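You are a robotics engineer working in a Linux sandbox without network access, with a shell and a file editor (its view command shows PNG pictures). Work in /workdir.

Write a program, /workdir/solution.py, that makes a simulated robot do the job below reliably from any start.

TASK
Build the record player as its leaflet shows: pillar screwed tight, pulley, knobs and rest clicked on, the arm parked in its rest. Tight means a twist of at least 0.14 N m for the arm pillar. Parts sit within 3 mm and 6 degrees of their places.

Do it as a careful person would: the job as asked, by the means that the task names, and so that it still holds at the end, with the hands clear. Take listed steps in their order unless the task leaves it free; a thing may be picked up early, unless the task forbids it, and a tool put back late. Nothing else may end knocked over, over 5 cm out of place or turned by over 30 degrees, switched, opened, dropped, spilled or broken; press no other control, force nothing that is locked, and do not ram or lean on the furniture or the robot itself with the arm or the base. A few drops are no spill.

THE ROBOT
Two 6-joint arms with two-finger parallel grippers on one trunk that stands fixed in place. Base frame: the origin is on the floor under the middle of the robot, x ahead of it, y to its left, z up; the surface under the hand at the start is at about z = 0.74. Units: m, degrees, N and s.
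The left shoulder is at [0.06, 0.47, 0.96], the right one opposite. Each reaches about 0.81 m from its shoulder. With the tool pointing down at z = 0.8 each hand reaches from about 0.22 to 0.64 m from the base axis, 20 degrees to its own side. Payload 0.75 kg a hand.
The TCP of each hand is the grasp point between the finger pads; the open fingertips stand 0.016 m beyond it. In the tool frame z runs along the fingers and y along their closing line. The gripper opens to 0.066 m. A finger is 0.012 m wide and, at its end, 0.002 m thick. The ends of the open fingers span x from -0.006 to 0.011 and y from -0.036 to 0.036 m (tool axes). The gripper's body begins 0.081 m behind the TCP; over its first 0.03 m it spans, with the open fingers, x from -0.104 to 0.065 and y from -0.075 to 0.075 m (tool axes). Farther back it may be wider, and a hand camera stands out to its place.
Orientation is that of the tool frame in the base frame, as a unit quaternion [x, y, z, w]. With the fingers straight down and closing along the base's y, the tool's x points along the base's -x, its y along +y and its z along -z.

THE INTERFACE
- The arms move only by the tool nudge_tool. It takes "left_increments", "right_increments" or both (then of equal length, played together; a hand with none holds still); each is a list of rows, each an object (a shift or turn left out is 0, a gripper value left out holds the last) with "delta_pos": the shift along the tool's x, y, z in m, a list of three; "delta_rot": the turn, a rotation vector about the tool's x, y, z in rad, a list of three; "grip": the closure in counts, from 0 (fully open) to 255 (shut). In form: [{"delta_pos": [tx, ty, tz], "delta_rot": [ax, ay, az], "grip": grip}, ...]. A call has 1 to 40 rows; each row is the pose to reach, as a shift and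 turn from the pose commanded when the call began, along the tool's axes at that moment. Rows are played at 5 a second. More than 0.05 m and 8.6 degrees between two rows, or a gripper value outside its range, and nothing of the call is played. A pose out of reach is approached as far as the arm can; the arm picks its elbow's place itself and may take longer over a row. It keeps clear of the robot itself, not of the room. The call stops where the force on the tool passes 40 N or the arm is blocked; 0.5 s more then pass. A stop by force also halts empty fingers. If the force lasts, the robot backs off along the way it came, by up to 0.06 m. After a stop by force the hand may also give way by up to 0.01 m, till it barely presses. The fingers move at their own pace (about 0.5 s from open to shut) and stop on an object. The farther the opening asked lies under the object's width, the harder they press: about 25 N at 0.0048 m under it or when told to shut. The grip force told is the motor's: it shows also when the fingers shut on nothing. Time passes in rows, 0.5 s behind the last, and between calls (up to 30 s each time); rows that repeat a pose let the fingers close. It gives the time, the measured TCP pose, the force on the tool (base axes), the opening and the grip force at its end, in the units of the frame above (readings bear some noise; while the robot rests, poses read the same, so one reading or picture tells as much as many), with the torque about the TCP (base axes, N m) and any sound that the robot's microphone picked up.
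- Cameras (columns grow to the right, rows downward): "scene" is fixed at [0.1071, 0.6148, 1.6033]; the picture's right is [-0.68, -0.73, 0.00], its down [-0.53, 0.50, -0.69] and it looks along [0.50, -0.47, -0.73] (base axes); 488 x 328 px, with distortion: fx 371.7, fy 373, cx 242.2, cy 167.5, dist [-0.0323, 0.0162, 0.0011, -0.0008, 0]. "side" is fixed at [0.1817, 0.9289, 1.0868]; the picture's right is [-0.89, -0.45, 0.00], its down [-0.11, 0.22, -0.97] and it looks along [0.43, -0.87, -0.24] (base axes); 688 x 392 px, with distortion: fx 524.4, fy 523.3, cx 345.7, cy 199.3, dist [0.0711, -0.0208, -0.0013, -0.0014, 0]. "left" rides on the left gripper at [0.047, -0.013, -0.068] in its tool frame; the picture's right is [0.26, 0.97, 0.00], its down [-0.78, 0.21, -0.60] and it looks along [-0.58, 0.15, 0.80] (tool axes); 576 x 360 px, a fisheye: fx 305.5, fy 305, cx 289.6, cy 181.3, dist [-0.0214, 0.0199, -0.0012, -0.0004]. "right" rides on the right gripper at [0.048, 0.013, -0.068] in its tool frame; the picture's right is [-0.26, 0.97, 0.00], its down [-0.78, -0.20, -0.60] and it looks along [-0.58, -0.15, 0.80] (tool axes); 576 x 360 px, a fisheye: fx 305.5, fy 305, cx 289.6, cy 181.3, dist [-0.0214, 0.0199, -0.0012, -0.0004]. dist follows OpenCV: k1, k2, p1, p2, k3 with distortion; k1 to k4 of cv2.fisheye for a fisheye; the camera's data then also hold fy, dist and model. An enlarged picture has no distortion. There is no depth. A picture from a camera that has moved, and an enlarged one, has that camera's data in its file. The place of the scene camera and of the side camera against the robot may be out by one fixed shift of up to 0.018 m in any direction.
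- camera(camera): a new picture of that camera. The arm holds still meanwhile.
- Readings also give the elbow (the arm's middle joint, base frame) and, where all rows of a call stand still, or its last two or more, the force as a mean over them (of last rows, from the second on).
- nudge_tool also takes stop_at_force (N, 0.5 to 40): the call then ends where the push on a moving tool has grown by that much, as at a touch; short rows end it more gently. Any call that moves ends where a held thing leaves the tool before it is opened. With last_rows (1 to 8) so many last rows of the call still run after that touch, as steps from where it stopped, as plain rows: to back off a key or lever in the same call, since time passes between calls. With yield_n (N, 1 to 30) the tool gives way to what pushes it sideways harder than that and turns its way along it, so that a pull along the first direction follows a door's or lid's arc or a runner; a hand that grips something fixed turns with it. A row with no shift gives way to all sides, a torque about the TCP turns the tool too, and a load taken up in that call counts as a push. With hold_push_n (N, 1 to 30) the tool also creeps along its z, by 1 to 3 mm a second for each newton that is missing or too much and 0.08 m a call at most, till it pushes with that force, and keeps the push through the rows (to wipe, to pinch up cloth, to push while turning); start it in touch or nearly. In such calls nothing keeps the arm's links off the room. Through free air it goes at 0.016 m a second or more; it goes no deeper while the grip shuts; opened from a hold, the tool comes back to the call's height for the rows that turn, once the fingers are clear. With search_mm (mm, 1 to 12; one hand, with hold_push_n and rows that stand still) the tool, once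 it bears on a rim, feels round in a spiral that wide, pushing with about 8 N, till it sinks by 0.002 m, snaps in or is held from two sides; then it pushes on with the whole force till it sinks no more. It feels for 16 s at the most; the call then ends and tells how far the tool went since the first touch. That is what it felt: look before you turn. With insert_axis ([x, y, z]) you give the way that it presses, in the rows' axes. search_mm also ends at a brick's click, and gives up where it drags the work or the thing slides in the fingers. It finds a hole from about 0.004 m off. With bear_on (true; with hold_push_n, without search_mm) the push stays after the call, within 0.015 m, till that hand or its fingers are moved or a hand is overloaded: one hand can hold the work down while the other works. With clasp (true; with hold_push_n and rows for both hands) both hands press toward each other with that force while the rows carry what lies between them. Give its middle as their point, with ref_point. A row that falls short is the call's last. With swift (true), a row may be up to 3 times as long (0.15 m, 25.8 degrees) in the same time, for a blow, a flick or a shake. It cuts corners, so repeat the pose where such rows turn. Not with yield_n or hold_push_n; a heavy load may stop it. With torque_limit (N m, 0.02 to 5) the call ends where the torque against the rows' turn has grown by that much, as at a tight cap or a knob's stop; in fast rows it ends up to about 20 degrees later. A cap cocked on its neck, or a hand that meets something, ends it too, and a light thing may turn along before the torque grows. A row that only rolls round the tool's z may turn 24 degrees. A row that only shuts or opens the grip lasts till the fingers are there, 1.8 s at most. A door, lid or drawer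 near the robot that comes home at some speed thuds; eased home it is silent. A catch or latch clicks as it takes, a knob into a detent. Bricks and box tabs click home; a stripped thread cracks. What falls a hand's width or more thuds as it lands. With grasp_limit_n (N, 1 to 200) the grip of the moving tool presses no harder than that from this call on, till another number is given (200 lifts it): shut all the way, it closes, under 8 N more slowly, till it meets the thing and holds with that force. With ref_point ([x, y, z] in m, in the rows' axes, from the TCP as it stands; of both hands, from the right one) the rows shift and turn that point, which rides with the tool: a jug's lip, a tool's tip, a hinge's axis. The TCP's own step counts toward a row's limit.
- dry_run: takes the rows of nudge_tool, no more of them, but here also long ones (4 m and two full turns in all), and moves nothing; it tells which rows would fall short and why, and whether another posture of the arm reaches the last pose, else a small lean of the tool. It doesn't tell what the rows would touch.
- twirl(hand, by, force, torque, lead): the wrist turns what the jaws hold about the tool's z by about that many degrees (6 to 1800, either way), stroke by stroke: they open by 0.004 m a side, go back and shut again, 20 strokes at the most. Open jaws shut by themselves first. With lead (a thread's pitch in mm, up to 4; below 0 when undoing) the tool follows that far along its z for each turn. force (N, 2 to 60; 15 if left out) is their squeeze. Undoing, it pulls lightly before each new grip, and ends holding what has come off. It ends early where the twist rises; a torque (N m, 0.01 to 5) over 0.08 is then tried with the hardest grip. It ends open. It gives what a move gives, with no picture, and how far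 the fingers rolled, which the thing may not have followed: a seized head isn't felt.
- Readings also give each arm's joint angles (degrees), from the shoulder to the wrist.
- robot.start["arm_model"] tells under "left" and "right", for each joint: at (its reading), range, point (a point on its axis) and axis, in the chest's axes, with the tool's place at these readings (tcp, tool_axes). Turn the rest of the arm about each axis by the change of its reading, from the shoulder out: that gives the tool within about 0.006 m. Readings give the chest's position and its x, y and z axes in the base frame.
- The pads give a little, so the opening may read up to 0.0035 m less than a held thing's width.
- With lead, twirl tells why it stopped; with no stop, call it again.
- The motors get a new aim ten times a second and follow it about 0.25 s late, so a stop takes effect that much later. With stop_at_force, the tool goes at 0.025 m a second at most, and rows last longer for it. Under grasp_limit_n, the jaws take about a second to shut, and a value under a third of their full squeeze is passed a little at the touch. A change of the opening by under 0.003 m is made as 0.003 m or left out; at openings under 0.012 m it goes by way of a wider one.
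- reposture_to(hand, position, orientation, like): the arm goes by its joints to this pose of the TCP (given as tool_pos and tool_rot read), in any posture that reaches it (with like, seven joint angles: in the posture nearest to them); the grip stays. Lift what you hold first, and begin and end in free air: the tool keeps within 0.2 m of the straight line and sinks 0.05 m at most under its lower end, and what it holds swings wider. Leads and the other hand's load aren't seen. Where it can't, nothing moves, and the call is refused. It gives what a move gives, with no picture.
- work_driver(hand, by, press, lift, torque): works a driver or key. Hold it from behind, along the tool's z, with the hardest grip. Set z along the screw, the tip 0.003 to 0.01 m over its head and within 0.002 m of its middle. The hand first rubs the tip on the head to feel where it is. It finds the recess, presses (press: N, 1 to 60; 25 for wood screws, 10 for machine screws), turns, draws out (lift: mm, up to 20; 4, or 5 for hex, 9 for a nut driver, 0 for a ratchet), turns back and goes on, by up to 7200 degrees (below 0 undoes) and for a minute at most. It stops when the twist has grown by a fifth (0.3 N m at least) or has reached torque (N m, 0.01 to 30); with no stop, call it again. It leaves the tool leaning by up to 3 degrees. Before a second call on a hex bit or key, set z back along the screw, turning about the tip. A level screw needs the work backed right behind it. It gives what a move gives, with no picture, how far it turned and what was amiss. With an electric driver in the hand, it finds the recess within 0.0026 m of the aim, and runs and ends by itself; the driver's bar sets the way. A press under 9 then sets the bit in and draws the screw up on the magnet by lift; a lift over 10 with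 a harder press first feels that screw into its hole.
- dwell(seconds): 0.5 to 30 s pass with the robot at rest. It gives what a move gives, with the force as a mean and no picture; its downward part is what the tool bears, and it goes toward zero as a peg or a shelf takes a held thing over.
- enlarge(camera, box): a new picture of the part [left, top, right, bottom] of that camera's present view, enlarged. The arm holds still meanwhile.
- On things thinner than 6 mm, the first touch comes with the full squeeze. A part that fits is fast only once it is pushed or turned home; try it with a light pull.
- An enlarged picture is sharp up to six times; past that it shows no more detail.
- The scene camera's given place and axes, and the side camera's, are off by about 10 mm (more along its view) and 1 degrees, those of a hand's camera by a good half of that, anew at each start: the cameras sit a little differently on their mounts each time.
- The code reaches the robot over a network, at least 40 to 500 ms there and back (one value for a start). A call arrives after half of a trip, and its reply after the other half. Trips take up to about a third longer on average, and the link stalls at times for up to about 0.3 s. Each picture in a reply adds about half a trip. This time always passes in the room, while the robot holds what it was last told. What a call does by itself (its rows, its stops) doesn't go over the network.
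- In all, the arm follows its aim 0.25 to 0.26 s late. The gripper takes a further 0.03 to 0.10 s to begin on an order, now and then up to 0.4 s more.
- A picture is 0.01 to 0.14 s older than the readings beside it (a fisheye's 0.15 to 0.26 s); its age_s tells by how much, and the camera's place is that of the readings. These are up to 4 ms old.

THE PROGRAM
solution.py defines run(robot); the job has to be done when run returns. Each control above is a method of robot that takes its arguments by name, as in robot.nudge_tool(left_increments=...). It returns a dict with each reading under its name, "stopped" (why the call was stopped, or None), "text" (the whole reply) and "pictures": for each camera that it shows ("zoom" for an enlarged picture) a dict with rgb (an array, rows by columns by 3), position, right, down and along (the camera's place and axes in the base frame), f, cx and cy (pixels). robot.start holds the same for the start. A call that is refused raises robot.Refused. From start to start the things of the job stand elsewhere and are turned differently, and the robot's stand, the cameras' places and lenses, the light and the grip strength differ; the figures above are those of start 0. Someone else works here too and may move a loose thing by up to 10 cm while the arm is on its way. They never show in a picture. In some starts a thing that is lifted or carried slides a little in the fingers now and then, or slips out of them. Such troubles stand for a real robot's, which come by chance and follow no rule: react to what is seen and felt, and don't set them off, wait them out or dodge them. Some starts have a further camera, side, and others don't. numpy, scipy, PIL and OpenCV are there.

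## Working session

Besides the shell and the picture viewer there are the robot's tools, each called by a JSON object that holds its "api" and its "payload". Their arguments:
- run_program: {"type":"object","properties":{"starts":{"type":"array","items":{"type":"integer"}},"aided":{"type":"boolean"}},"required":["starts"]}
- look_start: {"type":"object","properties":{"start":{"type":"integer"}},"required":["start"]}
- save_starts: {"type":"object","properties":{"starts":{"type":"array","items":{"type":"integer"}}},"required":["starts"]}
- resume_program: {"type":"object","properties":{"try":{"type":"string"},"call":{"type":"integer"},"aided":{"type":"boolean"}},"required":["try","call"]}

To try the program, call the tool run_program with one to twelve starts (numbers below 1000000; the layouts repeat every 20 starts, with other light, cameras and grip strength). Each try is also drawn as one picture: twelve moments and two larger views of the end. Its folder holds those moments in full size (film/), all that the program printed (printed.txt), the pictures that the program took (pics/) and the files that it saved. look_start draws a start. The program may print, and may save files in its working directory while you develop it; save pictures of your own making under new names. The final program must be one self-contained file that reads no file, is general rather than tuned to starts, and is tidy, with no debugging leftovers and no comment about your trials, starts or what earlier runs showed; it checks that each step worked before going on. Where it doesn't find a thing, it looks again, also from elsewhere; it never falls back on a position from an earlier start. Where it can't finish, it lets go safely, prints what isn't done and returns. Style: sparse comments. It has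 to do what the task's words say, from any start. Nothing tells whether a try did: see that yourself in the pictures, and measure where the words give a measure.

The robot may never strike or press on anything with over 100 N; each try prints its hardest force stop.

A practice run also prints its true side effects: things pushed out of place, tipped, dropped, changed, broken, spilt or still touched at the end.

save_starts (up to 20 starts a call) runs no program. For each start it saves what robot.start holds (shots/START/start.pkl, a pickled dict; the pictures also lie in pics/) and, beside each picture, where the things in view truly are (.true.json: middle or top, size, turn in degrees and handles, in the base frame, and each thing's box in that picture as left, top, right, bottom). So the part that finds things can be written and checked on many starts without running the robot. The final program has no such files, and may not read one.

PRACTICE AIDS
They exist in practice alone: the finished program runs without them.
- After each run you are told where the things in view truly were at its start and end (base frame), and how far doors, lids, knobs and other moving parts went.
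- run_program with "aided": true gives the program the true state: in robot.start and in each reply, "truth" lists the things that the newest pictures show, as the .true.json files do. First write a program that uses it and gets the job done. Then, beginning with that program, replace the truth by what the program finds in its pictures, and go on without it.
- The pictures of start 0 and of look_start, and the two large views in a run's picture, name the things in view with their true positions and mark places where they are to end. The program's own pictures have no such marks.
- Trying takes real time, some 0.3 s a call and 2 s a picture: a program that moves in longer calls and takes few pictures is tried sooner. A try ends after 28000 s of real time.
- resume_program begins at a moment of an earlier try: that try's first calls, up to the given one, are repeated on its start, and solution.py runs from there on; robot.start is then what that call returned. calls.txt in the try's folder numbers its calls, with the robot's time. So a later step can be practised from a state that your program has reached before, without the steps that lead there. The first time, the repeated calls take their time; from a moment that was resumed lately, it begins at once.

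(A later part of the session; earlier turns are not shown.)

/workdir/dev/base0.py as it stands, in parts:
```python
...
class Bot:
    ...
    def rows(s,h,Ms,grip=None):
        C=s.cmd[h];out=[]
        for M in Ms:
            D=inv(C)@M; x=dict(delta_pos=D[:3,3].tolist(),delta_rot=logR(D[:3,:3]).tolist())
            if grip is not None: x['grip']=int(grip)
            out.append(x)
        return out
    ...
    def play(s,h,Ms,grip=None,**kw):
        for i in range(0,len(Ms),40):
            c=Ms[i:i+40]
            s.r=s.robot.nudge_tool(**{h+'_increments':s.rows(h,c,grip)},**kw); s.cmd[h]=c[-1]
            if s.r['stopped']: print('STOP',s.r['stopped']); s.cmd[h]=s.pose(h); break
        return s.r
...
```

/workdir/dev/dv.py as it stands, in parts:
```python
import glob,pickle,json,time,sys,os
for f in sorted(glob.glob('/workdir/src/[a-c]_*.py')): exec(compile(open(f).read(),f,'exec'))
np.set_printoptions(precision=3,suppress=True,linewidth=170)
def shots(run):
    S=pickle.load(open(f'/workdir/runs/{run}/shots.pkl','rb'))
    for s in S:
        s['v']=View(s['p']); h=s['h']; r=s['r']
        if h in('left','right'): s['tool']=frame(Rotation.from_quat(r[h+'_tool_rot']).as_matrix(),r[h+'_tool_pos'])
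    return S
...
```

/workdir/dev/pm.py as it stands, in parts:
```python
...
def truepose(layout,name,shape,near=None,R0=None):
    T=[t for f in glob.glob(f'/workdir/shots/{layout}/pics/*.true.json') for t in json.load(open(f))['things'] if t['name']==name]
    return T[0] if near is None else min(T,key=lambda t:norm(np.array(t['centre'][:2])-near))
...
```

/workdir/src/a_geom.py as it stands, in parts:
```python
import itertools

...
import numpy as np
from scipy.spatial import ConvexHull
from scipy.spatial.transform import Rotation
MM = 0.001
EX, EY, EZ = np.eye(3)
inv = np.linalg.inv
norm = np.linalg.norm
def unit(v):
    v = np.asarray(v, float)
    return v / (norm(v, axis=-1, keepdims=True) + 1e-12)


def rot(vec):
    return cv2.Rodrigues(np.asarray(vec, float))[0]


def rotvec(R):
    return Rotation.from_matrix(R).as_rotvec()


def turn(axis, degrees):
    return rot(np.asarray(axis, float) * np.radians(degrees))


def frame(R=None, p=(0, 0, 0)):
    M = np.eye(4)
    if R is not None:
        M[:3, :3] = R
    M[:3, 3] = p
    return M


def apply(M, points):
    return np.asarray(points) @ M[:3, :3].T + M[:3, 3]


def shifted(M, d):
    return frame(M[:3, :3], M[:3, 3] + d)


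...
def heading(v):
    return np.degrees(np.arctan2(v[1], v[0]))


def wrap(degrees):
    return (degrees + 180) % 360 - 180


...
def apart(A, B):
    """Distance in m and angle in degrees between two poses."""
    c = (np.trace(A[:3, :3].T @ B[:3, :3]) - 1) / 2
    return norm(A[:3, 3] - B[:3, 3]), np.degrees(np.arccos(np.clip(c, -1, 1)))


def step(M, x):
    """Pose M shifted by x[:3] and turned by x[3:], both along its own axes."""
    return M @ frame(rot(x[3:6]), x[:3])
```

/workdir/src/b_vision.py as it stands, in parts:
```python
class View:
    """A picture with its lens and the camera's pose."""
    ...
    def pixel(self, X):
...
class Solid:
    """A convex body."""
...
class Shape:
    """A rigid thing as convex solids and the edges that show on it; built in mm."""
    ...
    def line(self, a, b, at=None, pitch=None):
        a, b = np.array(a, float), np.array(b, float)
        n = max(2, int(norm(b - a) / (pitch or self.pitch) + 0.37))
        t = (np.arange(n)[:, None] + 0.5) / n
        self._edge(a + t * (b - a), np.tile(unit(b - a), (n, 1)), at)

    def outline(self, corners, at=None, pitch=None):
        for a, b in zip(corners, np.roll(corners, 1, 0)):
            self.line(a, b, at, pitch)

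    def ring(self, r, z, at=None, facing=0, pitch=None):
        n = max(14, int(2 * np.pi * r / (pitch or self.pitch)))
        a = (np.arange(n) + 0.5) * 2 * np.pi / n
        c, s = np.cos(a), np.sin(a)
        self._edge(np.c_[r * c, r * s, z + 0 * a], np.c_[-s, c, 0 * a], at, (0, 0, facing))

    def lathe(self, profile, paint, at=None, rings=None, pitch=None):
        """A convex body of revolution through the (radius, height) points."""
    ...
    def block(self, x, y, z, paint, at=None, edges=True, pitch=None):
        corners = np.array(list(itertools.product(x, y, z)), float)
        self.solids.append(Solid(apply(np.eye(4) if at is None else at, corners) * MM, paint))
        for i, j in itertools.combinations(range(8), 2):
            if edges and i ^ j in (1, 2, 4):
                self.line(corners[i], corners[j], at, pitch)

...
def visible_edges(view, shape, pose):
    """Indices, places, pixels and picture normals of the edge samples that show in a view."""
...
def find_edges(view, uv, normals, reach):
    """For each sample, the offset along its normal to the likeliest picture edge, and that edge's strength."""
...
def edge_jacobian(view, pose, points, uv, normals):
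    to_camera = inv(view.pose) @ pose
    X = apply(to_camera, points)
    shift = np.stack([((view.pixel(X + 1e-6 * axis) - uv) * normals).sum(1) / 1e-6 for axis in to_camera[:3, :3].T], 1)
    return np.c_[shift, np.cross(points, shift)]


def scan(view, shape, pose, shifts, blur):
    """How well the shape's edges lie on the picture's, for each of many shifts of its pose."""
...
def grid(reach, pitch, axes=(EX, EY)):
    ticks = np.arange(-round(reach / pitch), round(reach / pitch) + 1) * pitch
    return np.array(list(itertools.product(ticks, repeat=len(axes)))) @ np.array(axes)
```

```bash
cd /workdir; cut -c1-210 runs/006_start0/printed.txt | head -48; python3 - <<'E'
import pickle
s=pickle.load(open('shots/0/start.pkl','rb'))
print(s['arm_model']['right'])
p=dict(s['pictures']['right']); p.pop('rgb'); print(p)
S=pickle.load(open('runs/006_start8/shots.pkl','rb')); p=dict(S[0]['p']); p.pop('rgb'); print(p); print(S[0]['r'])
print(pickle.load(open('dev/plpar2.pkl','rb')))
E
```

```text
[0.4, 0.15, 0.85] plain mean [-0.1833  0.0333 -0.35  ] sd [0.972  1.5892 1.7765] q [-0.0041  0.2193 -0.3102 -0.0213  0.4491  0.0789] [0.1651 0.317  0.3248 0.0422 0.0974 0.1816]
[0.4, 0.15, 0.85] dither1 mean [-0.4333 -0.5333 -0.1667] sd [0.8138 0.5963 0.4422] q [-0.0741  0.1455 -0.2197 -0.0266  0.2787 -0.0807] [0.0931 0.036  0.1121 0.0951 0.1026 0.1385]
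[0.4, 0.15, 0.85] dither2 mean [-0.5667 -0.8333 -0.1333] sd [0.5121 0.7674 0.9214] q [-0.1203  0.1157 -0.1745 -0.0047  0.1869 -0.1557] [0.0311 0.0928 0.212  0.1066 0.1686 0.1088]
[0.4, 0.15, 0.85] dither3 mean [-0.7667  1.1167 -4.6833] sd [0.5088 0.5459 2.3377] q [ 0.0053  0.6753 -0.1748  0.0792  0.2963 -0.0694] [0.0591 0.3143 0.0917 0.033  0.1377 0.082 ]
   dwell [-0.8  1.1 -3.6]
   dwell [-0.7  1.1 -3.4]
   dwell [-0.7  1.3 -3.2]
   dwell [-0.5  1.1 -2.8]
   joint 0 [np.float64(0.13159119212615167), [0.5, 0.4, -0.7], np.float64(-0.13709757740684125), [-0.3, -0.7, 0.7]]
   joint 1 [np.float64(1.168462606647779), [3.5, -2.4, -1.5], np.float64(-0.39388673901357407), [-0.9, 0.4, 0.8]]
   joint 2 [np.float64(-0.008823920219981574), [-2.3, 1.4, -0.1], np.float64(-0.40672594505971915), [0.6, -0.5, 0.8]]
   joint 3 [np.float64(0.5862620099983247), [-0.9, 0.8, 0.4], np.float64(-0.17501874383519334), [-0.2, 0.6, 0.1]]
   joint 4 [np.float64(0.4825928873944889), [-1.4, 0.3, 0.4], np.float64(-0.18390983332361088), [-0.7, -0.3, 1.2]]
   joint 5 [np.float64(0.1117690895931105), [0.0, -0.4, 0.5], np.float64(-0.5105257220510016), [1.3, 0.0, 0.3]]
[0.35, 0.4, 0.85] plain mean [-1.85   -0.6    -0.5333] sd [1.1587 0.7439 1.1643] q [ 0.0624 -0.214   0.4318 -0.5291 -0.2826  0.518 ] [0.1222 0.3422 0.233  0.0727 0.1725 0.1742]
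[0.35, 0.4, 0.85] dither1 mean [-0.8    -1.4667  0.3833] sd [0.216  0.3771 0.2967] q [-0.0024 -0.1259  0.0732 -0.6281  0.0468  0.3342] [0.1381 0.0988 0.0819 0.1963 0.1741 0.2273]
[0.35, 0.4, 0.85] dither2 mean [ 0.05   -1.8167  0.75  ] sd [1.1087 0.4298 0.6397] q [-0.0163 -0.0584 -0.1148 -0.6556  0.1298  0.4491] [0.1598 0.1613 0.1816 0.1087 0.0549 0.2054]
[0.35, 0.4, 0.85] dither3 mean [-1.15   -1.5333 -0.5833] sd [0.7159 0.3727 1.5636] q [ 0.0052  0.049   0.0888 -0.7025  0.0112  0.5046] [0.0551 0.3469 0.1389 0.1449 0.1195 0.1794]
   dwell [-1.5 -1.2  0. ]
   dwell [-1.4 -1.2  0. ]
   dwell [-1.4 -1.2  0.1]
   dwell [-1.3 -1.2  0.1]
   joint 0 [np.float64(0.12295900076235888), [0.1, -0.5, 0.7], np.float64(-0.4837882435951819), [-0.3, 0.5, -0.5]]
   joint 1 [np.float64(0.9008219792379322), [0.9, -0.3, -1.4], np.float64(-0.5236535830270981), [-0.7, 0.0, 0.6]]
   joint 2 [np.float64(0.313870814465389), [-1.6, 1.4, 0.6], np.float64(-0.15125671938506002), [0.4, 0.7, 1.6]]
   joint 3 [np.float64(-0.31723096366056414), [-0.3, 0.3, 0.5], np.float64(-0.8015667441511766), [-0.3, 0.0, 1.3]]
   joint 4 [np.float64(0.36927517779739105), [0.9, 0.7, 0.0], np.float64(-0.21598484888384917), [-0.2, 0.0, 0.5]]
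   joint 5 [np.float64(0.5913945632530009), [0.9, 0.7, 0.1], np.float64(-0.3731160517814871), [-0.3, 0.1, -0.2]]
[0.43, 0.03, 0.85] plain mean [-0.2833  0.95   -3.8667] sd [1.4112 1.4637 5.9174] q [ 0.0501  0.6166 -0.4461 -0.0307  0.4383 -0.1545] [0.1785 0.7525 0.508  0.0309 0.2288 0.1747]
[0.43, 0.03, 0.85] dither1 mean [ 0.7167  1.1    -4.2   ] sd [0.5984 0.6952 2.7483] q [ 0.0694  0.8859 -0.9028  0.1618  0.688  -0.0252] [0.0451 0.1331 0.3576 0.0594 0.2519 0.0305]
[0.43, 0.03, 0.85] dither2 mean [-0.0667  0.2333 -3.5   ] sd [0.7087 1.0193 2.8125] q [-0.0558  0.7336 -0.7433  0.1903  0.5388 -0.1357] [0.0767 0.2781 0.389  0.1417 0.1836 0.0633]
[0.43, 0.03, 0.85] dither3 mean [ 0.2   1.05 -6.  ] sd [0.7047 1.1354 4.4264] q [ 0.054   1.0911 -0.9525  0.0833  0.7109 -0.0306] [0.0673 0.4566 0.2891 0.0585 0.0792 0.0743]
   dwell [-0.4  0.5 -1.8]
   dwell [-0.3  0.5 -1.7]
   dwell [-0.2  0.4 -1.7]
   dwell [-0.2  0.4 -1.6]
   joint 0 [np.float64(0.07217176179758411), [-3.4, 4.0, -0.5], np.float64(-0.06258545394612014), [-0.4, 0.7, 0.6]]
   joint 1 [np.float64(1.6620064085533954), [4.2, -5.3, -0.5], np.float64(0.18683638609196862), [-3.6, 4.1, -1.1]]
   joint 2 [np.float64(-0.8839252014919339), [-4.1, 3.7, 0.0], np.float64(-1.2011318868298844), [1.9, -1.4, 0.9]]
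   joint 3 [np.float64(0.3499116387774116), [-2.2, 1.9, -0.5], np.float64(-0.06594412981633127), [-1.6, 1.6, -0.3]]
   joint 4 [np.float64(0.6317411335633096), [2.0, -2.3, 0.3], np.float64(0.5366787272059526), [-2.5, 3.0, -0.8]]
   joint 5 [np.float64(0.38594467495970264), [0.4, -1.5, 0.5], np.float64(-0.4978184267773642), [1.2, -1.2, 0.6]]
{'at': [54.51, 28.21, 0.0, 65.41, -0.01, 87.4, 54.2], 'range': [[-175.0, 175.0], [-104.0, 70.0], [0.0, 0.0], [2.0, 178.0], [-175.0, 175.0], [-105.0, 126.0], [-175.0, 175.0]], 'point': [[0.06, -0.47, -0.048], [0.06, -0.47, 0.0], [0.06, -0.47, 0.0], [0.1728, -0.3118, 0.2362], [0.2887, -0.1493, 0.2236], [0.3466, -0.068, 0.2173], [0.3456, -0.0696, 0.1126]], 'axis': [[0.0, 0.0, 1.0], [-0.8142, 0.5806, 0.0], [0.0, 0.0, 0.0], [-0.8142, 0.5806, 0.0], [0.5794, 0.8126, -0.0631], [-0.8142, 0.5806, -0.0002], [-0.0101, -0.0146, -0.9998]], 'slides': [False, False, False, False, False, False, False], 'tcp': [0.3447, -0.071, 0.0176], 'tool_axes': [[-0.9999, -0.0045, 0.0094], [-0.0046, 0.9999, -0.0145], [-0.0093, -0.0146, -0.9999]]}
{'position': array([ 0.298 , -0.0582,  1.046 ]), 'right': array([ 0.2524,  0.9675, -0.0171]), 'down': array([ 0.7823, -0.1937,  0.592 ]), 'along': array([ 0.5695, -0.1629, -0.8057]), 'f': 305.5, 'cx': 289.6, 'cy': 181.3, 'fy': 305.0, 'dist': array([-0.0214,  0.0199, -0.0012, -0.0004]), 'model': 'fisheye', 'age_s': 0.203}
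{'position': array([0.2827, 0.237 , 0.9342]), 'right': array([-0.255 ,  0.967 , -0.0067]), 'down': array([0.774 , 0.2082, 0.5979]), 'along': array([ 0.5796,  0.1473, -0.8015]), 'f': 484.1, 'cx': 286.8, 'cy': 323.7, 'age_s': 0.246}
{'stopped': None, 'text': "t: 4.3\nleft_tool_pos: [0.3302, 0.2488, 0.866]\nleft_tool_rot: [0.001, 1.0, -0.003, 0.002]\nleft_force: [-0.2, -1.2, 1.2]\nleft_mean force: [0.1, -0.23, 1.28]\nleft_torque: [0.06, 0.05, -0.01]\nleft_width: 0.066\nleft_gripper_force: 0.1\nleft_joint angles: [39.2, 9.5, 0.0, 117.5, 0.2, 52.7, 38.9]\nleft_elbow: [0.144, 0.402, 1.2459]\nright_tool_pos: [0.2753, -0.0861, 1.0529]\nright_tool_rot: [-0.002, 1.0, -0.006, -0.003]\nright_force: [-0.1, -0.4, 0.0]\nright_mean force: [-0.32, -0.57, -0.89]\nright_torque: [0.04, -0.06, -0.03]\nright_width: 0.066\nright_gripper_force: 0.1\nright_joint angles: [60.7, 16.8, 0.0, 68.9, -0.1, 95.1, 60.5]\nright_elbow: [0.1301, -0.3451, 1.23]\nleft joints allow a turn about the tool's z of: [210.0, -130.0]\nchest position: [-0.0001, -0.0, 0.96]\nchest axes: [[1.0, 0.0, 0.0], [0.0, 1.0, 0.0], [0.0, 0.0, 1.0]]", 't': 4.3, 'left_tool_pos': [0.3302, 0.2488, 0.866], 'left_tool_rot': [0.001, 1.0, -0.003, 0.002], 'left_force': [-0.2, -1.2, 1.2], 'left_mean force': [0.1, -0.23, 1.28], 'left_torque': [0.06, 0.05, -0.01], 'left_width': 0.066, 'left_gripper_force': 0.1, 'left_joint angles': [39.2, 9.5, 0.0, 117.5, 0.2, 52.7, 38.9], 'left_elbow': [0.144, 0.402, 1.2459], 'right_tool_pos': [0.2753, -0.0861, 1.0529], 'right_tool_rot': [-0.002, 1.0, -0.006, -0.003], 'right_force': [-0.1, -0.4, 0.0], 'right_mean force': [-0.32, -0.57, -0.89], 'right_torque': [0.04, -0.06, -0.03], 'right_width': 0.066, 'right_gripper_force': 0.1, 'right_joint angles': [60.7, 16.8, 0.0, 68.9, -0.1, 95.1, 60.5], 'right_elbow':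 [0.1301, -0.3451, 1.23], "left joints allow a turn about the tool's z of": [210.0, -130.0], 'chest position': [-0.0001, -0.0, 0.96], 'chest axes': [[1.0, 0.0, 0.0], [0.0, 1.0, 0.0], [0.0, 0.0, 1.0]], 'truth': [{'name': 'player plinth', 'centre': [0.449, -0.05, 0.777], 'size': [0.25, 0.19, 0.059], 'yaw': -2.0, 'tilt': 1, 'foot_top_z': [0.745, 0.81]}, {'name': 'idler wheel', 'centre': [0.42, 0.198, 0.755], 'size': [0.036, 0.035, 0.011], 'yaw': -72.0, 'tilt': 0, 'foot_top_z': [0.75, 0.761]}, {'name': 'turntable platter', 'centre': [0.616, 0.251, 0.77], 'size': [0.151, 0.151, 0.04], 'yaw': -37.0, 'tilt': 0, 'foot_top_z': [0.75, 0.79]}, {'name': 'tone arm', 'centre': [0.689, -0.2, 0.764], 'size': [0.022, 0.159, 0.031], 'yaw': -27.0, 'tilt': 2, 'foot_top_z': [0.747, 0.782]}, {'name': 'balance weight', 'centre': [0.605, -0.337, 0.762], 'size': [0.023, 0.023, 0.018], 'yaw': -90.0, 'tilt': 90, 'foot_top_z': [0.75, 0.773]}, {'name': 'pickup head', 'centre': [0.442, -0.325, 0.759], 'size': [0.018, 0.032, 0.019], 'yaw': -126.0, 'tilt': 0, 'foot_top_z': [0.75, 0.769]}, {'name': 'motor pulley', 'centre': [0.581, 0.083, 0.757], 'size': [0.014, 0.014, 0.014], 'yaw': 31.0, 'tilt': 0, 'foot_top_z': [0.75, 0.764]}, {'name': 'arm pillar', 'centre': [0.567, -0.343, 0.766], 'size': [0.027, 0.027, 0.032], 'yaw': -86.0, 'tilt': 0, 'foot_top_z': [0.75, 0.782]}, {'name': 'arm rest', 'centre': [0.435, -0.289, 0.757], 'size': [0.014, 0.014, 0.046], 'yaw': -130.0, 'tilt': 90, 'foot_top_z': [0.75, 0.764]}, {'name': 'control knob', 'centre': [0.436, 0.4, 0.758], 'size': [0.022, 0.022, 0.017], 'yaw': 145.0, 'tilt': 0, 'foot_top_z': [0.75, 0.767]}, {'name': 'control knob', 'centre': [0.504, 0.437, 0.758], 'size': [0.022, 0.022, 0.017], 'yaw': 5.0, 'tilt': 0, 'foot_top_z': [0.75, 0.767]}, {'name': 'green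 work board', 'centre': [0.577, 0.013, 0.754], 'size': [0.86, 0.33, 0.029], 'yaw': -90.0, 'tilt': 0, 'foot_top_z': [0.74, 0.769]}]}
{'px': 122.0, 'py': 92, 'mx': np.float64(-70.98932838209991), 'my': np.float64(20.763967761259938), 'mr': np.float64(2.037891573068705), 'mh': np.float64(12.31458845934034), 'mcr': np.float64(4.915610692187177), 'mch': np.float64(1.8971519837792865), 'ix': np.float64(-70.99923204144575), 'iy': np.float64(46.55759127079128), 'ir': np.float64(3.007772331767635), 'ih': np.float64(16.285581943266568), 'icr': np.float64(5.972042453098325), 'ich': np.float64(1.891465475446377), 'bx': np.float64(-39.78184517166432), 'by': np.float64(4.9566786284175475), 'br': np.float64(8.171020477515654), 'bh': np.float64(16.277118482773457), 'bi': np.float64(4.2306451612853735), 'bo': np.float64(6.333103589629922), 'bd': np.float64(2.9516129032208576), 'bg': np.float64(3.446320023593267), 'ax': np.float64(-104.73897024101196), 'ay': np.float64(-75.7923444745409), 'cx': np.float64(30.150289284517417), 'cy': np.float64(-75.80855190568333), 'kr': np.float64(3.006240734857162), 'kh': np.float64(10.63109714388679), 'kc': np.float64(0.8326185506904409), 'sx': np.float64(80.27315818364752), 'sy': np.float64(55.03286526410318), 'sr': np.float64(3.9643415449482453), 'sh': np.float64(10.203561856978919), 'sc': np.float64(1.0063616095124779), 'gx': np.float64(80.31544868849727), 'gy': np.float64(-22.07101732863325), 'gw': np.float64(2.5413918365690162), 'gh': np.float64(8.030993706042938)}
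```

```bash
cd /workdir; cat > src/c_shapes.py <<'E'
ALONG_Y = frame(turn(EX, -90))
MOTOR, IDLER_PIN, BEARING = (-71.0, 20.8), (-71.0, 46.6), (-39.8, 5.0)
KNOB_SHAFTS, STUD, PEG = [(-104.8, -75.8), (30.1, -75.8)], (80.3, 55.0), (80.3, -22.1)


def at(x, y, z=0):
    return frame(None, (x, y, z))


def plinth_shape():
    s = Shape(0.9)

    def pin(place, r, foot, top, chamfer):
        s.lathe([(r, foot), (r, top - chamfer), (r - chamfer, top)], "steel", at(*place), (1, 2))

    s.block((-125, 125), (-95, 95), (-39, -1.5), "brown", edges=False)
    s.block((-122, 122), (-92, 92), (-1.5, 0), "cream", edges=False)
    s.outline([(-122, -92, 0), (122, -92, 0), (122, 92, 0), (-122, 92, 0)], pitch=2.7)
    s.lathe([(4.9, 0), (4.9, 1.9)], "black", at(*MOTOR))
    s.lathe([(6, 0), (6, 1.9)], "steel", at(*IDLER_PIN))
    s.lathe([(8.2, 0), (8.2, 3.45), (8.2, 16.3)], "brass", at(*BEARING))
    s.ring(6.3, 16.3, at(*BEARING))
    pin(MOTOR, 2, 1.9, 12.3, 0.7)
    pin(IDLER_PIN, 3, 1.9, 16.3, 0.8)
    for shaft in KNOB_SHAFTS:
        pin(shaft, 3, 0, 10.6, 0.8)
    pin(STUD, 4, 0, 10.2, 1)
    s.block((-2.55, 2.55), (-2.55, 2.55), (0, 8), "steel", at(*PEG))
    return s


def bored(s, r, height, top=None):
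    s.ring(r, 0, facing=-1)
    s.ring(top or r, height, facing=1)
    return s


def pulley_shape():
    s = Shape(0.8)
    s.lathe([(6.5, 0), (6.92, 0.4), (6.92, 13.6), (6.5, 14)], "brass", rings=(1, 2))
    return bored(s, 3.02, 14)


def idler_shape():
    s = Shape(1.2)
    s.lathe([(17, 0.2), (17.75, 0.9), (17.75, 10.1), (17, 10.8)], "red", rings=(1, 2))
    s.lathe([(13.4, 0), (13.4, 11)], "steel")
    return bored(s, 4.2, 11)


def knob_shape():
    s = Shape(1)
    s.lathe([(11, 0), (11, 10)], "white")
    s.lathe([(10.95, 10), (10.95, 14.9), (9.45, 16.5)], "brass", rings=(1, 2))
    s.ring(4.2, 0, facing=-1)
    return s


def platter_shape():
    s = Shape(4)
    s.lathe([(75.5, 0), (75.5, 21.2)], "steel")
    s.lathe([(72, 21.2), (72, 22.1)], "brown", rings=(1,))
    s.lathe([(19.1, 22.1), (19.1, 36.9), (16, 40.1)], "white", pitch=1.5)
    return s


def pillar_shape():
    s = Shape(1)
    s.lathe([(13.5, 0), (13.5, 13.4)], "black")
    s.lathe([(11.05, 13.4), (11.05, 17.9), (11.05, 32)], "black", rings=(1, 2))
    return bored(s, 4.4, 32, 5.4)


def rest_shape():
    s = Shape(1)
    s.block((-6.75, 6.75), (-6.75, 6.75), (0, 8.9), "black")
    s.block((-6.75, 6.75), (-6.75, 6.75), (8.9, 36.8), "black")
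    for side in (1, -1):
        s.block((side * 5.6, side * 6.9), (-7.2, 7.2), (36.8, 46), "black", edges=False)
        s.outline([(side * 6.8, y, z) for y, z in ((-7.2, 36.8), (7.2, 36.8), (7.2, 46), (-7.2, 46))])
    s.ring(3.3, 0, facing=-1)
    return s


def tone_arm_shape():
    s = Shape(1.5)
    axis = shifted(ALONG_Y, (0, 0, 9.2))
    s.lathe([(11, 0), (11, 18), (10.2, 18.8)], "steel", rings=(0, 1))
    s.lathe([(2.8, -12.2), (3.75, -11.2), (3.75, 0)], "steel", rings=(1, 2))
    s.lathe([(4, -106.4), (4, -10)], "steel", axis, (0,))
    s.lathe([(4, 10), (4, 38.6), (3, 39.6)], "steel", axis, (1,))
    s.block((-2.7, 2.7), (-119.4, -106.4), (6.5, 11.9), "black", pitch=1)
    return s


def weight_shape():
    s = Shape(1)
    s.lathe([(11.2, 0), (11.65, 0.4), (11.65, 17.6), (11.2, 18)], "brass", rings=(1, 2))
    return bored(s, 5.4, 18)


def head_shape():
    s = Shape(1)
    s.block((-8.9, 8.9), (-32, 0), (-7.15, 6.35), "red")
    s.block((-7.5, 7.5), (-29.2, -5.4), (-11.6, -7.15), "yellow")
    s.outline([(-3.2, 0, -3.2), (3.2, 0, -3.2), (3.2, 0, 3.2), (-3.2, 0, 3.2)])
    for x in (-5, 5):
        s.ring(1.5, 6.75, at(x, -22.6), facing=1)
    return s


def finger_point(side, width, x, z, outer=False):
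    return x, side * (width / MM / 2 + (1.75 + 0.425 * (16 - z) if outer else 0.096 * (16 - z))), z


def finger_edges(width):
    s = Shape(1.2)
    for side in (1, -1):
        def p(*where):
            return finger_point(side, width, *where)
        s.line(p(8.6, 16), p(-1.4, 16), pitch=0.8)
        s.line(p(8.6, 16), p(16.2, -24))
        s.line(p(-1.4, 16), p(-19, -34))
        s.line(p(8.6, 16, True), p(15.4, -20, True))
        s.line(p(2.4, -1.6), p(7, -25.6), pitch=2)
        s.line(p(2.4, -1.6), p(-8.2, -31.6), pitch=2)
    return s


def finger_solids(width):
    """Each finger as its tapering end and its root."""
    solids = []
    for side in (1, -1):
        tip = [finger_point(side, width, x, 16, outer) for x in (8.6, -1.4) for outer in (False, True)]
        knee = [finger_point(side, width, x, -28, outer) for x in (17, -17) for outer in (False, True)]
        root = [(x, side * (width / MM / 2 + y), z) for x, z in ((26, -42), (26, -58), (-27, -56), (20, -81), (-20, -81)) for y in (5, 24)]
        solids += [Solid(np.array(tip + knee) * MM), Solid(np.array(knee + root) * MM)]
    return solids
E
cat > src/d_arm.py <<'E'
UPPER_ARM, FOREARM, HAND, ELBOW_SET = 0.30589, 0.29993, 0.19982, 11.31
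FULL_OPENING = 0.066
DOWN = np.diag([-1.0, 1.0, -1.0])


def spin(axis, degrees):
    """Rotations about a base axis (1 for y, 2 for z), for any array of angles."""
    c, s = np.cos(np.radians(degrees)), np.sin(np.radians(degrees))
    i, j = (2, 0) if axis == 1 else (0, 1)
    R = np.zeros(np.shape(degrees) + (3, 3))
    R[..., axis, axis], R[..., i, i], R[..., j, j], R[..., i, j], R[..., j, i] = 1, c, c, -s, s
    return R


def tool_pose(shoulder, q):
    q = np.asarray(q, float)
    waist = spin(2, q[..., 0])
    forearm = waist @ spin(1, q[..., 1] + q[..., 2])
    M = np.zeros(q.shape[:-1] + (4, 4))
    M[..., :3, :3] = forearm @ spin(2, q[..., 3]) @ spin(1, q[..., 4]) @ spin(2, q[..., 5])
    M[..., :3, 3] = shoulder + UPPER_ARM * (waist @ spin(1, q[..., 1] + ELBOW_SET))[..., 2] + FOREARM * forearm[..., 2] + HAND * M[..., :3, 2]
    M[..., 3, 3] = 1
    return M


def joint_angles(shoulder, M):
    """The joint angles with the elbow up and the forearm rolled least, and the wrist's distance from the shoulder."""
    w = M[..., :3, 3] - HAND * M[..., :3, 2] - shoulder
    d = norm(w, axis=-1)
    waist = np.degrees(np.arctan2(w[..., 1], w[..., 0]))
    slope = np.degrees(np.arccos(w[..., 2] / d))
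    upper, fore = (slope + sign * np.degrees(np.arccos(np.clip((a * a + d * d - b * b) / (2 * a * d), -1, 1)))
                   for sign, a, b in ((-1, UPPER_ARM, FOREARM), (1, FOREARM, UPPER_ARM)))
    Q = np.swapaxes(spin(2, waist) @ spin(1, fore), -1, -2) @ M[..., :3, :3]
    s = np.where(Q[..., 0, 2] < 0, -1, 1)
    wrist = np.degrees([np.arctan2(s * Q[..., 1, 2], s * Q[..., 0, 2]), s * np.arccos(np.clip(Q[..., 2, 2], -1, 1)), np.arctan2(s * Q[..., 2, 1], -s * Q[..., 2, 0])])
    return np.stack([waist, upper - ELBOW_SET, fore - upper + ELBOW_SET, *wrist], -1), d


def straight(A, B, stride=0.03, degrees=7.0):
    distance, turned = apart(A, B)
    n = int(max(1, np.ceil(distance / stride), np.ceil(turned / degrees)))
    r = rotvec(A[:3, :3].T @ B[:3, :3])
    return [frame(A[:3, :3] @ rot(r * i / n), A[:3, 3] + (B[:3, 3] - A[:3, 3]) * i / n) for i in range(1, n + 1)]


class Arm:
    """One arm with its camera. Poses are true ones: the joints' offsets and the camera's seat are taken out."""

    def __init__(self, robot, side, readings):
        self.robot, self.side, self.readings = robot, side, readings
        self.sign = 1 if side == "left" else -1
        self.shoulder = np.array([0.06, 0.47 * self.sign, 0.96])
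        self.lens = View(robot.start["pictures"][side])
        self.offsets = np.zeros(6)
        self.seat_error = np.zeros(6)
        self.seats = [inv(self.read()) @ self.lens.told]
        self.command = self.read()

    def __getitem__(self, key):
        return np.array(self.readings[f"{self.side}_{key}"])

    def read(self):
        return frame(Rotation.from_quat(self["tool_rot"]).as_matrix(), self["tool_pos"])

    def correction(self, read, offsets=None):
        q = joint_angles(self.shoulder, read)[0]
        return tool_pose(self.shoulder, q + (self.offsets if offsets is None else offsets)) @ inv(tool_pose(self.shoulder, q))

    def true(self, read):
        return self.correction(read) @ read

    def as_read(self, pose):
        return self.correction(pose, -self.offsets) @ pose

    @property
    def pose(self):
        return self.true(self.read())

    @property
    def aim(self):
        return self.true(self.command)

    @property
    def mount(self):
        seats = np.array(self.seats)
        return step(frame(Rotation.from_matrix(seats[:, :3, :3]).mean().as_matrix(), seats[:, :3, 3].mean(0)), self.seat_error)

    def joints(self, poses):
        q, stretch = joint_angles(self.shoulder, poses)
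        return q - self.offsets, stretch

    def strain(self, poses):
        """A cost for how near its limits the arm is at these poses; infinite beyond them."""
        q, stretch = self.joints(poses)
        room = np.stack([(0.6 - stretch) / 0.025, (stretch - 0.17) / 0.05, (67 - q[..., 1]) / 8, (75 - np.abs(q[..., 3])) / 25,
                         (121 - q[..., 4]) / 10, (np.abs(q[..., 4]) - 12) / 12, (166 - np.abs(q[..., 5])) / 15, (100 - np.abs(q[..., 0])) / 10])
        return np.where((room > 0).all(0), ((1 - room.clip(0, 1)) ** 2).sum(0), np.inf)

    def call(self, control, **options):
        reply = getattr(self.robot, control)(**options)
        self.readings.update(reply)
        return reply

    def play(self, commands, grip=None, **options):
        """Run rows to these poses as the motors read them; tell why they stopped, if they did."""
        for i in range(0, len(commands), 40):
            moves = [inv(self.command) @ M for M in commands[i:i + 40]]
            rows = [{"delta_pos": D[:3, 3].tolist(), "delta_rot": rotvec(D[:3, :3]).tolist()} for D in moves]
            if grip is not None:
                rows[0]["grip"] = int(np.clip(round(255 * (1 - grip / FULL_OPENING)), 0, 255))
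            stopped = self.call("nudge_tool", **{f"{self.side}_increments": rows}, **options)["stopped"]
            self.command = self.read() if stopped else self.command @ moves[-1]
            if stopped:
                return stopped
        return None

    def move(self, *poses, stride=0.03, rest=1, **options):
        commands = [self.command]
        for pose in poses:
            commands += straight(commands[-1], self.as_read(pose), stride)
        return self.play(commands[1:] + commands[-1:] * rest, **options)

    def sweep(self, A, B):
        """Poses from A to B with the joints turning evenly."""
        a, b = (joint_angles(self.shoulder, M)[0] for M in (A, B))
        fine = tool_pose(self.shoulder, np.linspace(a, b, 41))
        lengths = np.array([apart(M, N) for M, N in zip(fine, fine[1:])]).max(0) * 40
        return list(tool_pose(self.shoulder, np.linspace(a, b, int(max(lengths / (0.028, 6.8))) + 2)[1:-1])) + [B]

    def view(self, box=None):
        if box is None:
            picture = self.robot.camera(camera=self.side)["pictures"][self.side]
        else:
            picture = self.robot.enlarge(camera=self.side, box=[int(round(b)) for b in box])["pictures"]["zoom"]
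        view = View(picture)
        view.read, view.width = self.read(), float(self["width"])
        self.seats.append(inv(view.read) @ view.told)
        return self.place(view)

    def place(self, view):
        """Give a picture of this hand its true pose, and the fingers as things in the way."""
        view.pose = step(self.correction(view.read) @ view.told, self.seat_error)
        view.tool = view.pose @ inv(self.mount)
        view.blockers = [(solid, view.tool, 0.5 * MM) for solid in finger_solids(view.width)]
        return view

    def zoom(self, point, radius):
        """An enlarged picture of what lies within a radius of a point."""
        X = apply(inv(self.pose @ self.mount), point)
        size = np.array(self.lens.rgb.shape[1::-1])
        half = np.clip(self.lens.focal[0] * np.arctan2(radius, norm(X)), size[0] / 12, size[1] / 2 - 1)
        middle = np.clip(self.lens.pixel(X), half, size - half)
        return self.view([*(middle - half), *(middle + half)])
E
python3 - <<'E'
s=open('/workdir/src/b_vision.py').read()
s+='''

def refine(views, shape, pose, reaches=(9, 6, 4, 3, 2), trust=(0.01, 6)):
    """Fit a shape's edges to the pictures'. Gives the pose, the share of edges met and the fit's information matrix."""
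    prior = np.diag(np.repeat([trust[0], np.radians(trust[1])], 3) ** -2.0)
    for reach in reaches:
        found = []
        for view in views:
            _, points, uv, normals = visible_edges(view, shape, pose)
            if len(points):
                found.append((*find_edges(view, uv, normals, reach), edge_jacobian(view, pose, points, uv, normals)))
        if not found:
            return pose, 0.0, prior
        offsets, strength, J = (np.concatenate(x) for x in zip(*found))
        x, spread = np.zeros(6), 0.35 * reach
        for _ in range(5):
            weights = strength / (1 + ((offsets - J @ x) / spread) ** 2) ** 2 / spread ** 2
            information = J.T @ (J * weights[:, None])
            x = np.linalg.solve(information + prior, J.T @ (weights * offsets))
        pose = step(pose, x)
    return pose, float(np.mean(strength * np.exp(-(offsets - J @ x) ** 2 / 2))), information
'''
open('/workdir/src/b_vision.py','w').write(s)
s=open('/workdir/dev/dv.py').read()
s=s.replace("src/[a-c]_*.py","src/[a-y]_*.py")
open('/workdir/dev/dv.py','w').write(s)
E
sed -i 's/^from scipy.spatial import ConvexHull/from scipy.optimize import least_squares\nfrom scipy.spatial import ConvexHull/' src/a_geom.py
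cd dev; cat > t1.py <<'E'
from dv import *
# coarse plinth search in the start pictures
sh=plinth_shape()
rim=Shape(8); rim.outline([(-122,-92,0),(122,-92,0),(122,92,0),(-122,92,0)])
import pm
for i in range(20):
    s=pickle.load(open(f'../shots/{i}/start.pkl','rb')); t=pm.truepose(i,'player plinth',None)
    v=View(s['pictures']['scene']); t0=time.time()
    g=grid(0.25,0.008)+[0.55,0,0]; best=[]
    for yaw in range(0,180,5):
        sc=scan(v,rim,frame(turn(EZ,yaw),(0.55,0,0.792)),g-[0.55,0,0],2); best.append((sc.max(),yaw,g[sc.argmax()]))
    b=max(best,key=lambda b:b[0]); print(i,round(b[0],2),wrap(2*(b[1]-t['yaw']))/2,((b[2]-t['centre'])[:2]*1000).round(),round(time.time()-t0,1))
E
python3 t1.py
```

```text
0 0.77 -1.0 [-18.  -5.] 1.3
1 0.93 -2.0 [ 3. -8.] 1.2
2 0.94 -2.0 [11. 15.] 1.3
3 1.04 1.0 [ -4. -31.] 1.4
4 1.03 -1.0 [-1. -7.] 1.3
5 0.95 0.0 [-16.  -8.] 1.4
6 1.0 -1.0 [ -5. -21.] 1.4
7 1.02 -1.0 [6. 4.] 1.3
8 0.98 2.0 [ 13. -30.] 1.3
9 0.54 -1.0 [-3.  1.] 1.3
10 0.95 1.0 [-13.  49.] 1.2
11 0.98 0.0 [10.  6.] 1.3
12 0.79 0.0 [6. 0.] 1.4
13 0.97 0.0 [ 16. -21.] 1.4
14 0.95 -2.0 [-9. 33.] 1.5
15 0.96 2.0 [9. 5.] 1.4
16 0.65 1.0 [ 221. -104.] 1.4
17 1.0 -1.0 [22. -3.] 1.4
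18 0.95 1.0 [-19.  39.] 1.3
19 1.03 2.0 [-16. -10.] 1.4
```

```bash
cd /workdir; cat >> src/c_shapes.py <<'E'


def finger_cloud(width):
    """Points on the two fingers' ends, close enough together to catch a pin."""
    points = [finger_point(side, width, x, z, outer) for side in (1, -1) for z in (16, 12, 8, 4, 0, -5, -10, -16) for outer in (False, True)
              for x in np.linspace(-1.4 - 0.353 * (16 - z), 8.6 + 0.19 * (16 - z), 4)]
    return np.array(points) * MM


def body_cloud(width):
    """Coarser points on the rest of the hand: finger roots, rail, cameras and wrist."""
    half = width / MM / 2
    roots = [(x, side * (half + y), z) for side in (1, -1) for z, xs, ys in ((-26, (-16, 0, 16), (4, 19)), (-40, (-21, 2, 25), (5, 23)), (-57, (-27, 0, 26), (7, 24))) for x in xs for y in ys]
    boxes = [((-20, 0, 20), np.linspace(-75, 75, 11), (-81, -105)), ((38, 52, 66), (-25, -12, 0, 12, 25), (-72, -96)),
             ((-104, -85, -66, -45), (-30, -15, 0, 15, 30), (-95,)), ((-104,), (-30, 0, 30), (-115, -135)), ((-35, 0, 35), (-30, 0, 30), (-140, -180, -220))]
    return np.array(roots + [p for box in boxes for p in itertools.product(*box)], float) * MM
E
cat > src/e_room.py <<'E'
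TABLE, BOARD, PLATE = 0.74, 0.75, 0.792
CRUISE = 0.875
WIDE = (118, 0, 458, 310)


class Relief:
    """The height of everything on the table, as a map."""
    CELL, LOW, SIZE = 1.0 * MM, np.array([0.05, -0.8]), (950, 1600)

    def __init__(self, placed):
        self.height = np.full(self.SIZE, TABLE, np.float32)
        for shape, pose in placed:
            for solid in shape.solids:
                self.lay(solid, pose)
        self._grown = {}

    def lay(self, solid, pose):
        corners = (apply(pose, solid.corners)[:, :2] - self.LOW) / self.CELL
        low, high = (np.clip(c, 0, self.SIZE).astype(int) for c in (corners.min(0), corners.max(0) + 2))
        x, y = (self.LOW[k] + np.arange(low[k], high[k]) * self.CELL for k in (0, 1))
        top, bottom = np.full((len(x), len(y)), 9.0), np.zeros((len(x), len(y)))
        for plane in solid.planes @ inv(pose):
            z = -(plane[0] * x[:, None] + plane[1] * y + plane[3]) / (plane[2] if abs(plane[2]) > 1e-6 else 1e-6)
            if plane[2] > -1e-6:
                top = np.minimum(top, z)
            else:
                bottom = np.maximum(bottom, z)
        patch = self.height[low[0]:high[0], low[1]:high[1]]
        patch[:] = np.maximum(patch, np.where(top >= bottom, top, 0))

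    def under(self, points, radius=0.0):
        """The greatest height within a radius of each point."""
        k = 2 * round(radius / self.CELL) + 1
        if k not in self._grown:
            self._grown[k] = cv2.dilate(self.height, cv2.getStructuringElement(cv2.MORPH_ELLIPSE if k < 12 else cv2.MORPH_RECT, (k, k)))
        cells = np.clip(np.round((np.asarray(points)[..., :2] - self.LOW) / self.CELL).astype(int), 0, np.array(self.SIZE) - 1)
        return self._grown[k][cells[..., 0], cells[..., 1]]

    def clearance(self, poses, cloud, radius):
        points = cloud @ np.swapaxes(poses[..., :3, :3], -1, -2) + poses[..., None, :3, 3]
        return (points[..., 2] - self.under(points, radius)).min(-1)


def lowest(poses, cloud):
    return (poses[..., 2, :3] @ cloud.T).min(-1) + poses[..., 2, 3]


def raised(arm, pose, cloud, level):
    """The pose lifted until the cloud is above a level, and drawn in as far as the arm's reach asks."""
    pose = shifted(pose, EZ * max(0, level - lowest(pose, cloud)))
    wrist = pose[:3, 3] - HAND * pose[:3, 2] - arm.shoulder
    out = norm(wrist[:2]) - np.sqrt(0.597 ** 2 - wrist[2] ** 2)
    return shifted(pose, -max(0, out) * unit(wrist * (1, 1, 0)))


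def travel(arm, goal, load=None, level=CRUISE, **options):
    """Go up, across and down to a pose; load is a cloud of held points in the tool's frame."""
    cloud = np.vstack([finger_cloud(FULL_OPENING), body_cloud(FULL_OPENING)] + ([] if load is None else [load]))
    start = arm.aim
    top, above = (arm.as_read(raised(arm, pose, cloud, level)) for pose in (start, goal))
    across = [raised(arm, M, cloud, level - 0.015) for M in arm.sweep(top, above)]
    commands = [arm.command]
    for command in [top] + across + [arm.as_read(goal)]:
        if max(np.divide(apart(commands[-1], command), (0.5 * MM, 0.2))) > 1:
            commands += straight(commands[-1], command, 0.035, 8)
    return arm.play(commands[1:] + commands[-1:] * 2, **options)


def viewpoints(arm, point, distance, tilts=range(-10, 50, 10), yaws=range(-135, 136, 15)):
    """Tool poses that show a point above the fingertips, with the tilt and yaw of each."""
    tilt, yaw = np.array(list(itertools.product(tilts, yaws)), float).T
    mount = arm.mount
    ray = mount[:3, :3] @ unit((0, -0.27, 1))
    poses = np.tile(np.eye(4), (len(tilt), 1, 1))
    poses[:, :3, :3] = spin(2, heading(point - arm.shoulder)) @ spin(1, -tilt) @ spin(2, yaw) @ DOWN
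    poses[:, :3, 3] = point - poses[:, :3, :3] @ (mount[:3, 3] + distance * ray)
    return poses, tilt, yaw
E
cat > src/f_calib.py <<'E'
PLINTH = plinth_shape()
PLATE_RIM = Shape(8)
PLATE_RIM.outline([(-122, -92, 0), (122, -92, 0), (122, 92, 0), (-122, 92, 0)])


def offset(A, B):
    """Pose B as a shift and turn from pose A, along A's axes."""
    D = inv(A) @ B
    return np.r_[D[:3, 3], rotvec(D[:3, :3])]


def spot_plinth(view):
    """Rough plinth poses in a picture of the whole table, the likeliest first."""
    shifts, found = grid(0.28, 0.008), []
    for yaw in range(0, 180, 5):
        pose = frame(turn(EZ, yaw), (0.52, 0, PLATE))
        score = scan(view, PLATE_RIM, pose, shifts, 2)
        found.append((score.max(), shifted(pose, shifts[score.argmax()])))
    return max(found, key=lambda f: f[0])[1]


def fit_plinth(view, guess, doubt, either_way=False):
    """The plinth's pose in one picture of a hand, from a guess that may be off by some distance."""
    ray, tries = guess[:3, 3] - view.pose[:3, 3], []
    shifts = grid(doubt, 0.004)
    for yaw, farther in itertools.product((-5, 0, 5) if doubt > 0.02 else (0,), (-0.06, 0, 0.06) if doubt > 0.02 else (0,)):
        pose = shifted(guess @ frame(turn(EZ, yaw)), farther * ray)
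        score = scan(view, PLATE_RIM, pose, shifts, 5)
        tries.append((score.max(), shifted(pose, shifts[score.argmax()])))
    pose = refine([view], PLATE_RIM, max(tries, key=lambda t: t[0])[1], (24, 18, 12, 8, 5))[0]
    ways = [pose, pose @ frame(turn(EZ, 180))] if either_way else [pose]
    fits = [refine([view], PLINTH, shifted(way, EZ * lift), (4, 3, 3, 2, 2, 1.5)) for way in ways for lift in (0, 2 * MM)]
    return max(fits, key=lambda f: f[1])[:2]


def fit_fingers(arm, views):
    """The camera's seat on the hand, from where the open fingers show."""
    shape, own = finger_edges(FULL_OPENING), [copy.copy(view) for view in views]
    for view in own:
        view.pose, view.blockers = arm.mount, []
    shifts = grid(0.018, 0.0012, (EX, EY, EZ))
    pose = frame(None, shifts[sum(scan(view, shape, np.eye(4), shifts, 3) for view in own[:3]).argmax()])
    pose, met, _ = refine(own, shape, pose, (6, 4, 3, 2, 2, 1.5), (0.005, 0.5))
    return offset(step(arm.mount, -arm.seat_error), inv(pose) @ arm.mount), met


def solve_offsets(sightings, plinths, seats):
    """Adjust the arms' joint offsets and camera seats, and the plinth's poses, until all sightings of it agree."""
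    arms = list(seats)

    def misfit(x):
        own = {arm: x[12 * i:12 * i + 12] for i, arm in enumerate(arms)}
        poses = [step(pose, dx) for pose, dx in zip(plinths, x[12 * len(arms):].reshape(-1, 6))]
        errors = [np.r_[poses[0][2, 3] - PLATE, poses[0][:2, 2]] / (0.002, 0.015, 0.015)]
        for arm, y in own.items():
            errors += [y[:6] / (0.5, 0.5, 0.5, 2.5, 2.5, 2.5), (y[6:] - seats[arm]) / np.repeat((0.5 * MM, 0.004), 3)]
        for arm, view, seen, k in sightings:
            camera = step(arm.correction(view.read, own[arm][:6]) @ view.told, own[arm][6:])
            e = offset(camera @ seen, poses[k]) / np.repeat((0.3 * MM, 0.002), 3)
            errors.append(e / (1 + (e / 3) ** 2) ** 0.25)
        return np.concatenate(errors)

    start = np.concatenate([np.r_[arm.offsets, arm.seat_error] for arm in arms] + [np.zeros(6 * len(plinths))])
    x = least_squares(misfit, start, x_scale="jac", max_nfev=25).x
    for i, arm in enumerate(arms):
        arm.offsets, arm.seat_error = x[12 * i:12 * i + 6], x[12 * i + 6:12 * i + 12]
    return [step(pose, dx) for pose, dx in zip(plinths, x[12 * len(arms):].reshape(-1, 6))]
E
sed -i 's/^import itertools/import copy\nimport itertools/' src/a_geom.py
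cat > dev/lab.py <<'E'
exec(open('/workdir/dev/dv.py').read())
def truth(robot,r=None):
    o={}
    for t in (r or robot.start)['truth']: o.setdefault(t['name'],[]).append(t)
    return o
def park_pose(arm): return frame(turn(EZ,-20*arm.sign)@DOWN,(0.33,0.42*arm.sign,1.0))
def pack(v):
    d={k:x for k,x in v.__dict__.items() if k not in('_tones','blockers','rgb')}; d['jpg']=cv2.imencode('.png',v.rgb)[1]; return d
def unpack(d):
    v=View.__new__(View); v.__dict__.update(d); v.rgb=cv2.imdecode(d['jpg'],1); v._tones={}
    v.blockers=[(s,v.tool,0.5*MM) for s in finger_solids(v.width)] if 'tool' in d else []; return v
def calibrate(robot,A,log=None):
    for a in A.values(): travel(a,park_pose(a),grip=FULL_OPENING)
    plinths=[spot_plinth(View(robot.camera(camera='scene')['pictures']['scene']))]; S=[]; seats={}
    for a in A.values():
        V=[]
        for k,(wy,wt,d) in enumerate([(0,20,0.33),(-60,30,0.27),(60,30,0.27),(120,10,0.3),(-120,10,0.3),(0,0,0.26)]):
            P,tilt,yaw=viewpoints(a,plinths[0][:3,3],d)
            cost=a.strain(P)*3+((yaw-wy)/30)**2+((tilt-wt)/20)**2+np.where(lowest(P,np.vstack([finger_cloud(0.066),body_cloud(0.066)]))>0.85,0,np.inf)
            if not np.isfinite(cost.min()): print('no view'); continue
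            travel(a,P[cost.argmin()]); v=a.view(WIDE); V.append(v); t0=time.process_time()
            if k==0:
                a.seat_error,met=fit_fingers(a,V); seats[a]=a.seat_error; a.place(v); print('fingers',a.seat_error*1000,met)
            M,met=fit_plinth(v,plinths[0],0.06 if k<2 else 0.03,not S)
            print(a.side,k,tilt[cost.argmin()],yaw[cost.argmin()],'met %.2f'%met,offset(plinths[0],M)*1000)
            if met>0.3:
                if not S: plinths=[M]
                S.append((a,v,inv(v.pose)@M,0)); plinths=solve_offsets(S,plinths,seats)
            if log is not None: log.append(('cal',a.side,v))
        seats[a],met=fit_fingers(a,V); print('fingers',seats[a]*1000,met)
        plinths=solve_offsets(S,plinths,seats); travel(a,park_pose(a))
    for a,v,seen,k in S: a.place(v); print(a.side,offset(plinths[0],v.pose@seen)*1000)
    for a in A.values(): print(a.side,a.offsets,a.seat_error*1000,(a.seat_error-seats[a])*1000)
    print('plinth',plinths[0][:3,3],np.degrees(rotvec(plinths[0][:3,:3])))
    return plinths[0]
E
cat > solution.py <<'E'
exec(open('/workdir/dev/lab.py').read())
def run(robot):
    R=dict(robot.start); A={s:Arm(robot,s,R) for s in('left','right')}; tr=truth(robot); log=[]
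    P=calibrate(robot,A,log); print(tr['player plinth'],R['t'],time.process_time())
    cloud=np.vstack([finger_cloud(0.066),body_cloud(0.066)])
    things=[t for n,l in tr.items() for t in l if n not in('player plinth','green work board','record player kit leaflet')]
    done=set()
    for a in A.values():
        for x,y in [(0.42,0.5),(0.63,0.5),(0.63,0.28),(0.42,0.28),(0.42,0.06),(0.63,0.06)]:
            p=np.array([x,y*a.sign,0.75]); Ps,tilt,yaw=viewpoints(a,p,0.32,yaws=(0,)); 
            ray=unit(p-(Ps@a.mount)[:,:3,3]); cost=a.strain(Ps)+(1-np.abs(ray[:,2]))*8
            travel(a,Ps[cost.argmin()]); v=a.view(WIDE); log.append(('survey',a.side,v))
            for i,t in enumerate(things):
                c=np.array(t['centre'])
                if abs(c[0]-x)<0.115 and abs(c[1]-p[1])<0.12 and 'platter' not in t['name']: log.append(('spot%d'%i,a.side,a.zoom(c,0.1 if t['name']=='tone arm' else 0.04)))
        for i,t in enumerate(things):
            c=np.array(t['centre'])
            if c[1]*a.sign<=0: continue
            big=t['name'] in('tone arm','turntable platter')
            for wy in(-50,50):
                Ps,tilt,yaw=viewpoints(a,c,0.22 if big else 0.18); ray=unit(c-(Ps@a.mount)[:,:3,3])
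                cost=a.strain(Ps)+((yaw-wy)/30)**2+(ray[:,2]+0.85)**2*30+np.where(lowest(Ps,cloud)>0.82,0,np.inf)
                if np.isfinite(cost.min()): travel(a,Ps[cost.argmin()]); log.append(('near%d'%i,a.side,a.zoom(c,0.11 if big else 0.04)))
        travel(a,park_pose(a))
    for tag,s,v in log: A[s].place(v)
    pickle.dump(dict(log=[(t,s,pack(v)) for t,s,v in log],things=things,truth=tr,plinth=P,cal={s:(a.offsets,a.seat_error,a.mount) for s,a in A.items()}),open('data.pkl','wb'))
    print(R['t'],time.process_time())
E
cd dev; python3 - <<'E'
from lab import *
class Rb: start=pickle.load(open('../shots/8/start.pkl','rb'))
R=dict(Rb.start); a=Arm(Rb,'left',R); print(joint_angles(a.shoulder,a.read()),R['left_joint angles'],tool_pose(a.shoulder,joint_angles(a.shoulder,a.read())[0])-a.read())
S=shots('006_start8')
for h,i in(('left',0),('right',10)):
    R=dict(S[i]['r']); a=Arm(Rb,h,dict(Rb.start)); a.readings=R; v=S[i]['v']; v.read=a.read(); v.width=0.066; a.place(v); t0=time.time(); e,m=fit_fingers(a,[v]); print(e*1000,m,time.time()-t0)
t0=time.time(); r=Relief([(PLINTH,frame(turn(EZ,30),(0.5,0,0.792))),(tone_arm_shape(),frame(None,(0.5,0.3,0.77)))]); print(time.time()-t0,r.under([[0.5,0,0],[0.5,0.3,0],[0.5,0.25,0],[0.51,0.25,0]]),r.under([[0.51,0.25,0]],0.008),time.time()-t0)
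E
```

```text
(array([-50.412,   8.869,  69.866,   0.104, 101.926, -50.162]), np.float64(0.5284380060526629)) [50.4, 9.1, 0.0, 69.6, 0.0, 102.1, 50.1] [[ 0.  0. -0.  0.]
 [-0. -0.  0. -0.]
 [ 0.  0.  0.  0.]
 [ 0.  0.  0.  0.]]
[ 2.198  0.461 -3.67   5.736  6.903 -5.581] 0.875009715985152 0.5313513278961182
[-0.103  1.643  8.456 -4.083 -9.349 -0.339] 0.8686030576221891 0.27246856689453125
0.010017633438110352 [0.792 0.789 0.783 0.74 ] [0.783] 0.014662504196166992
```

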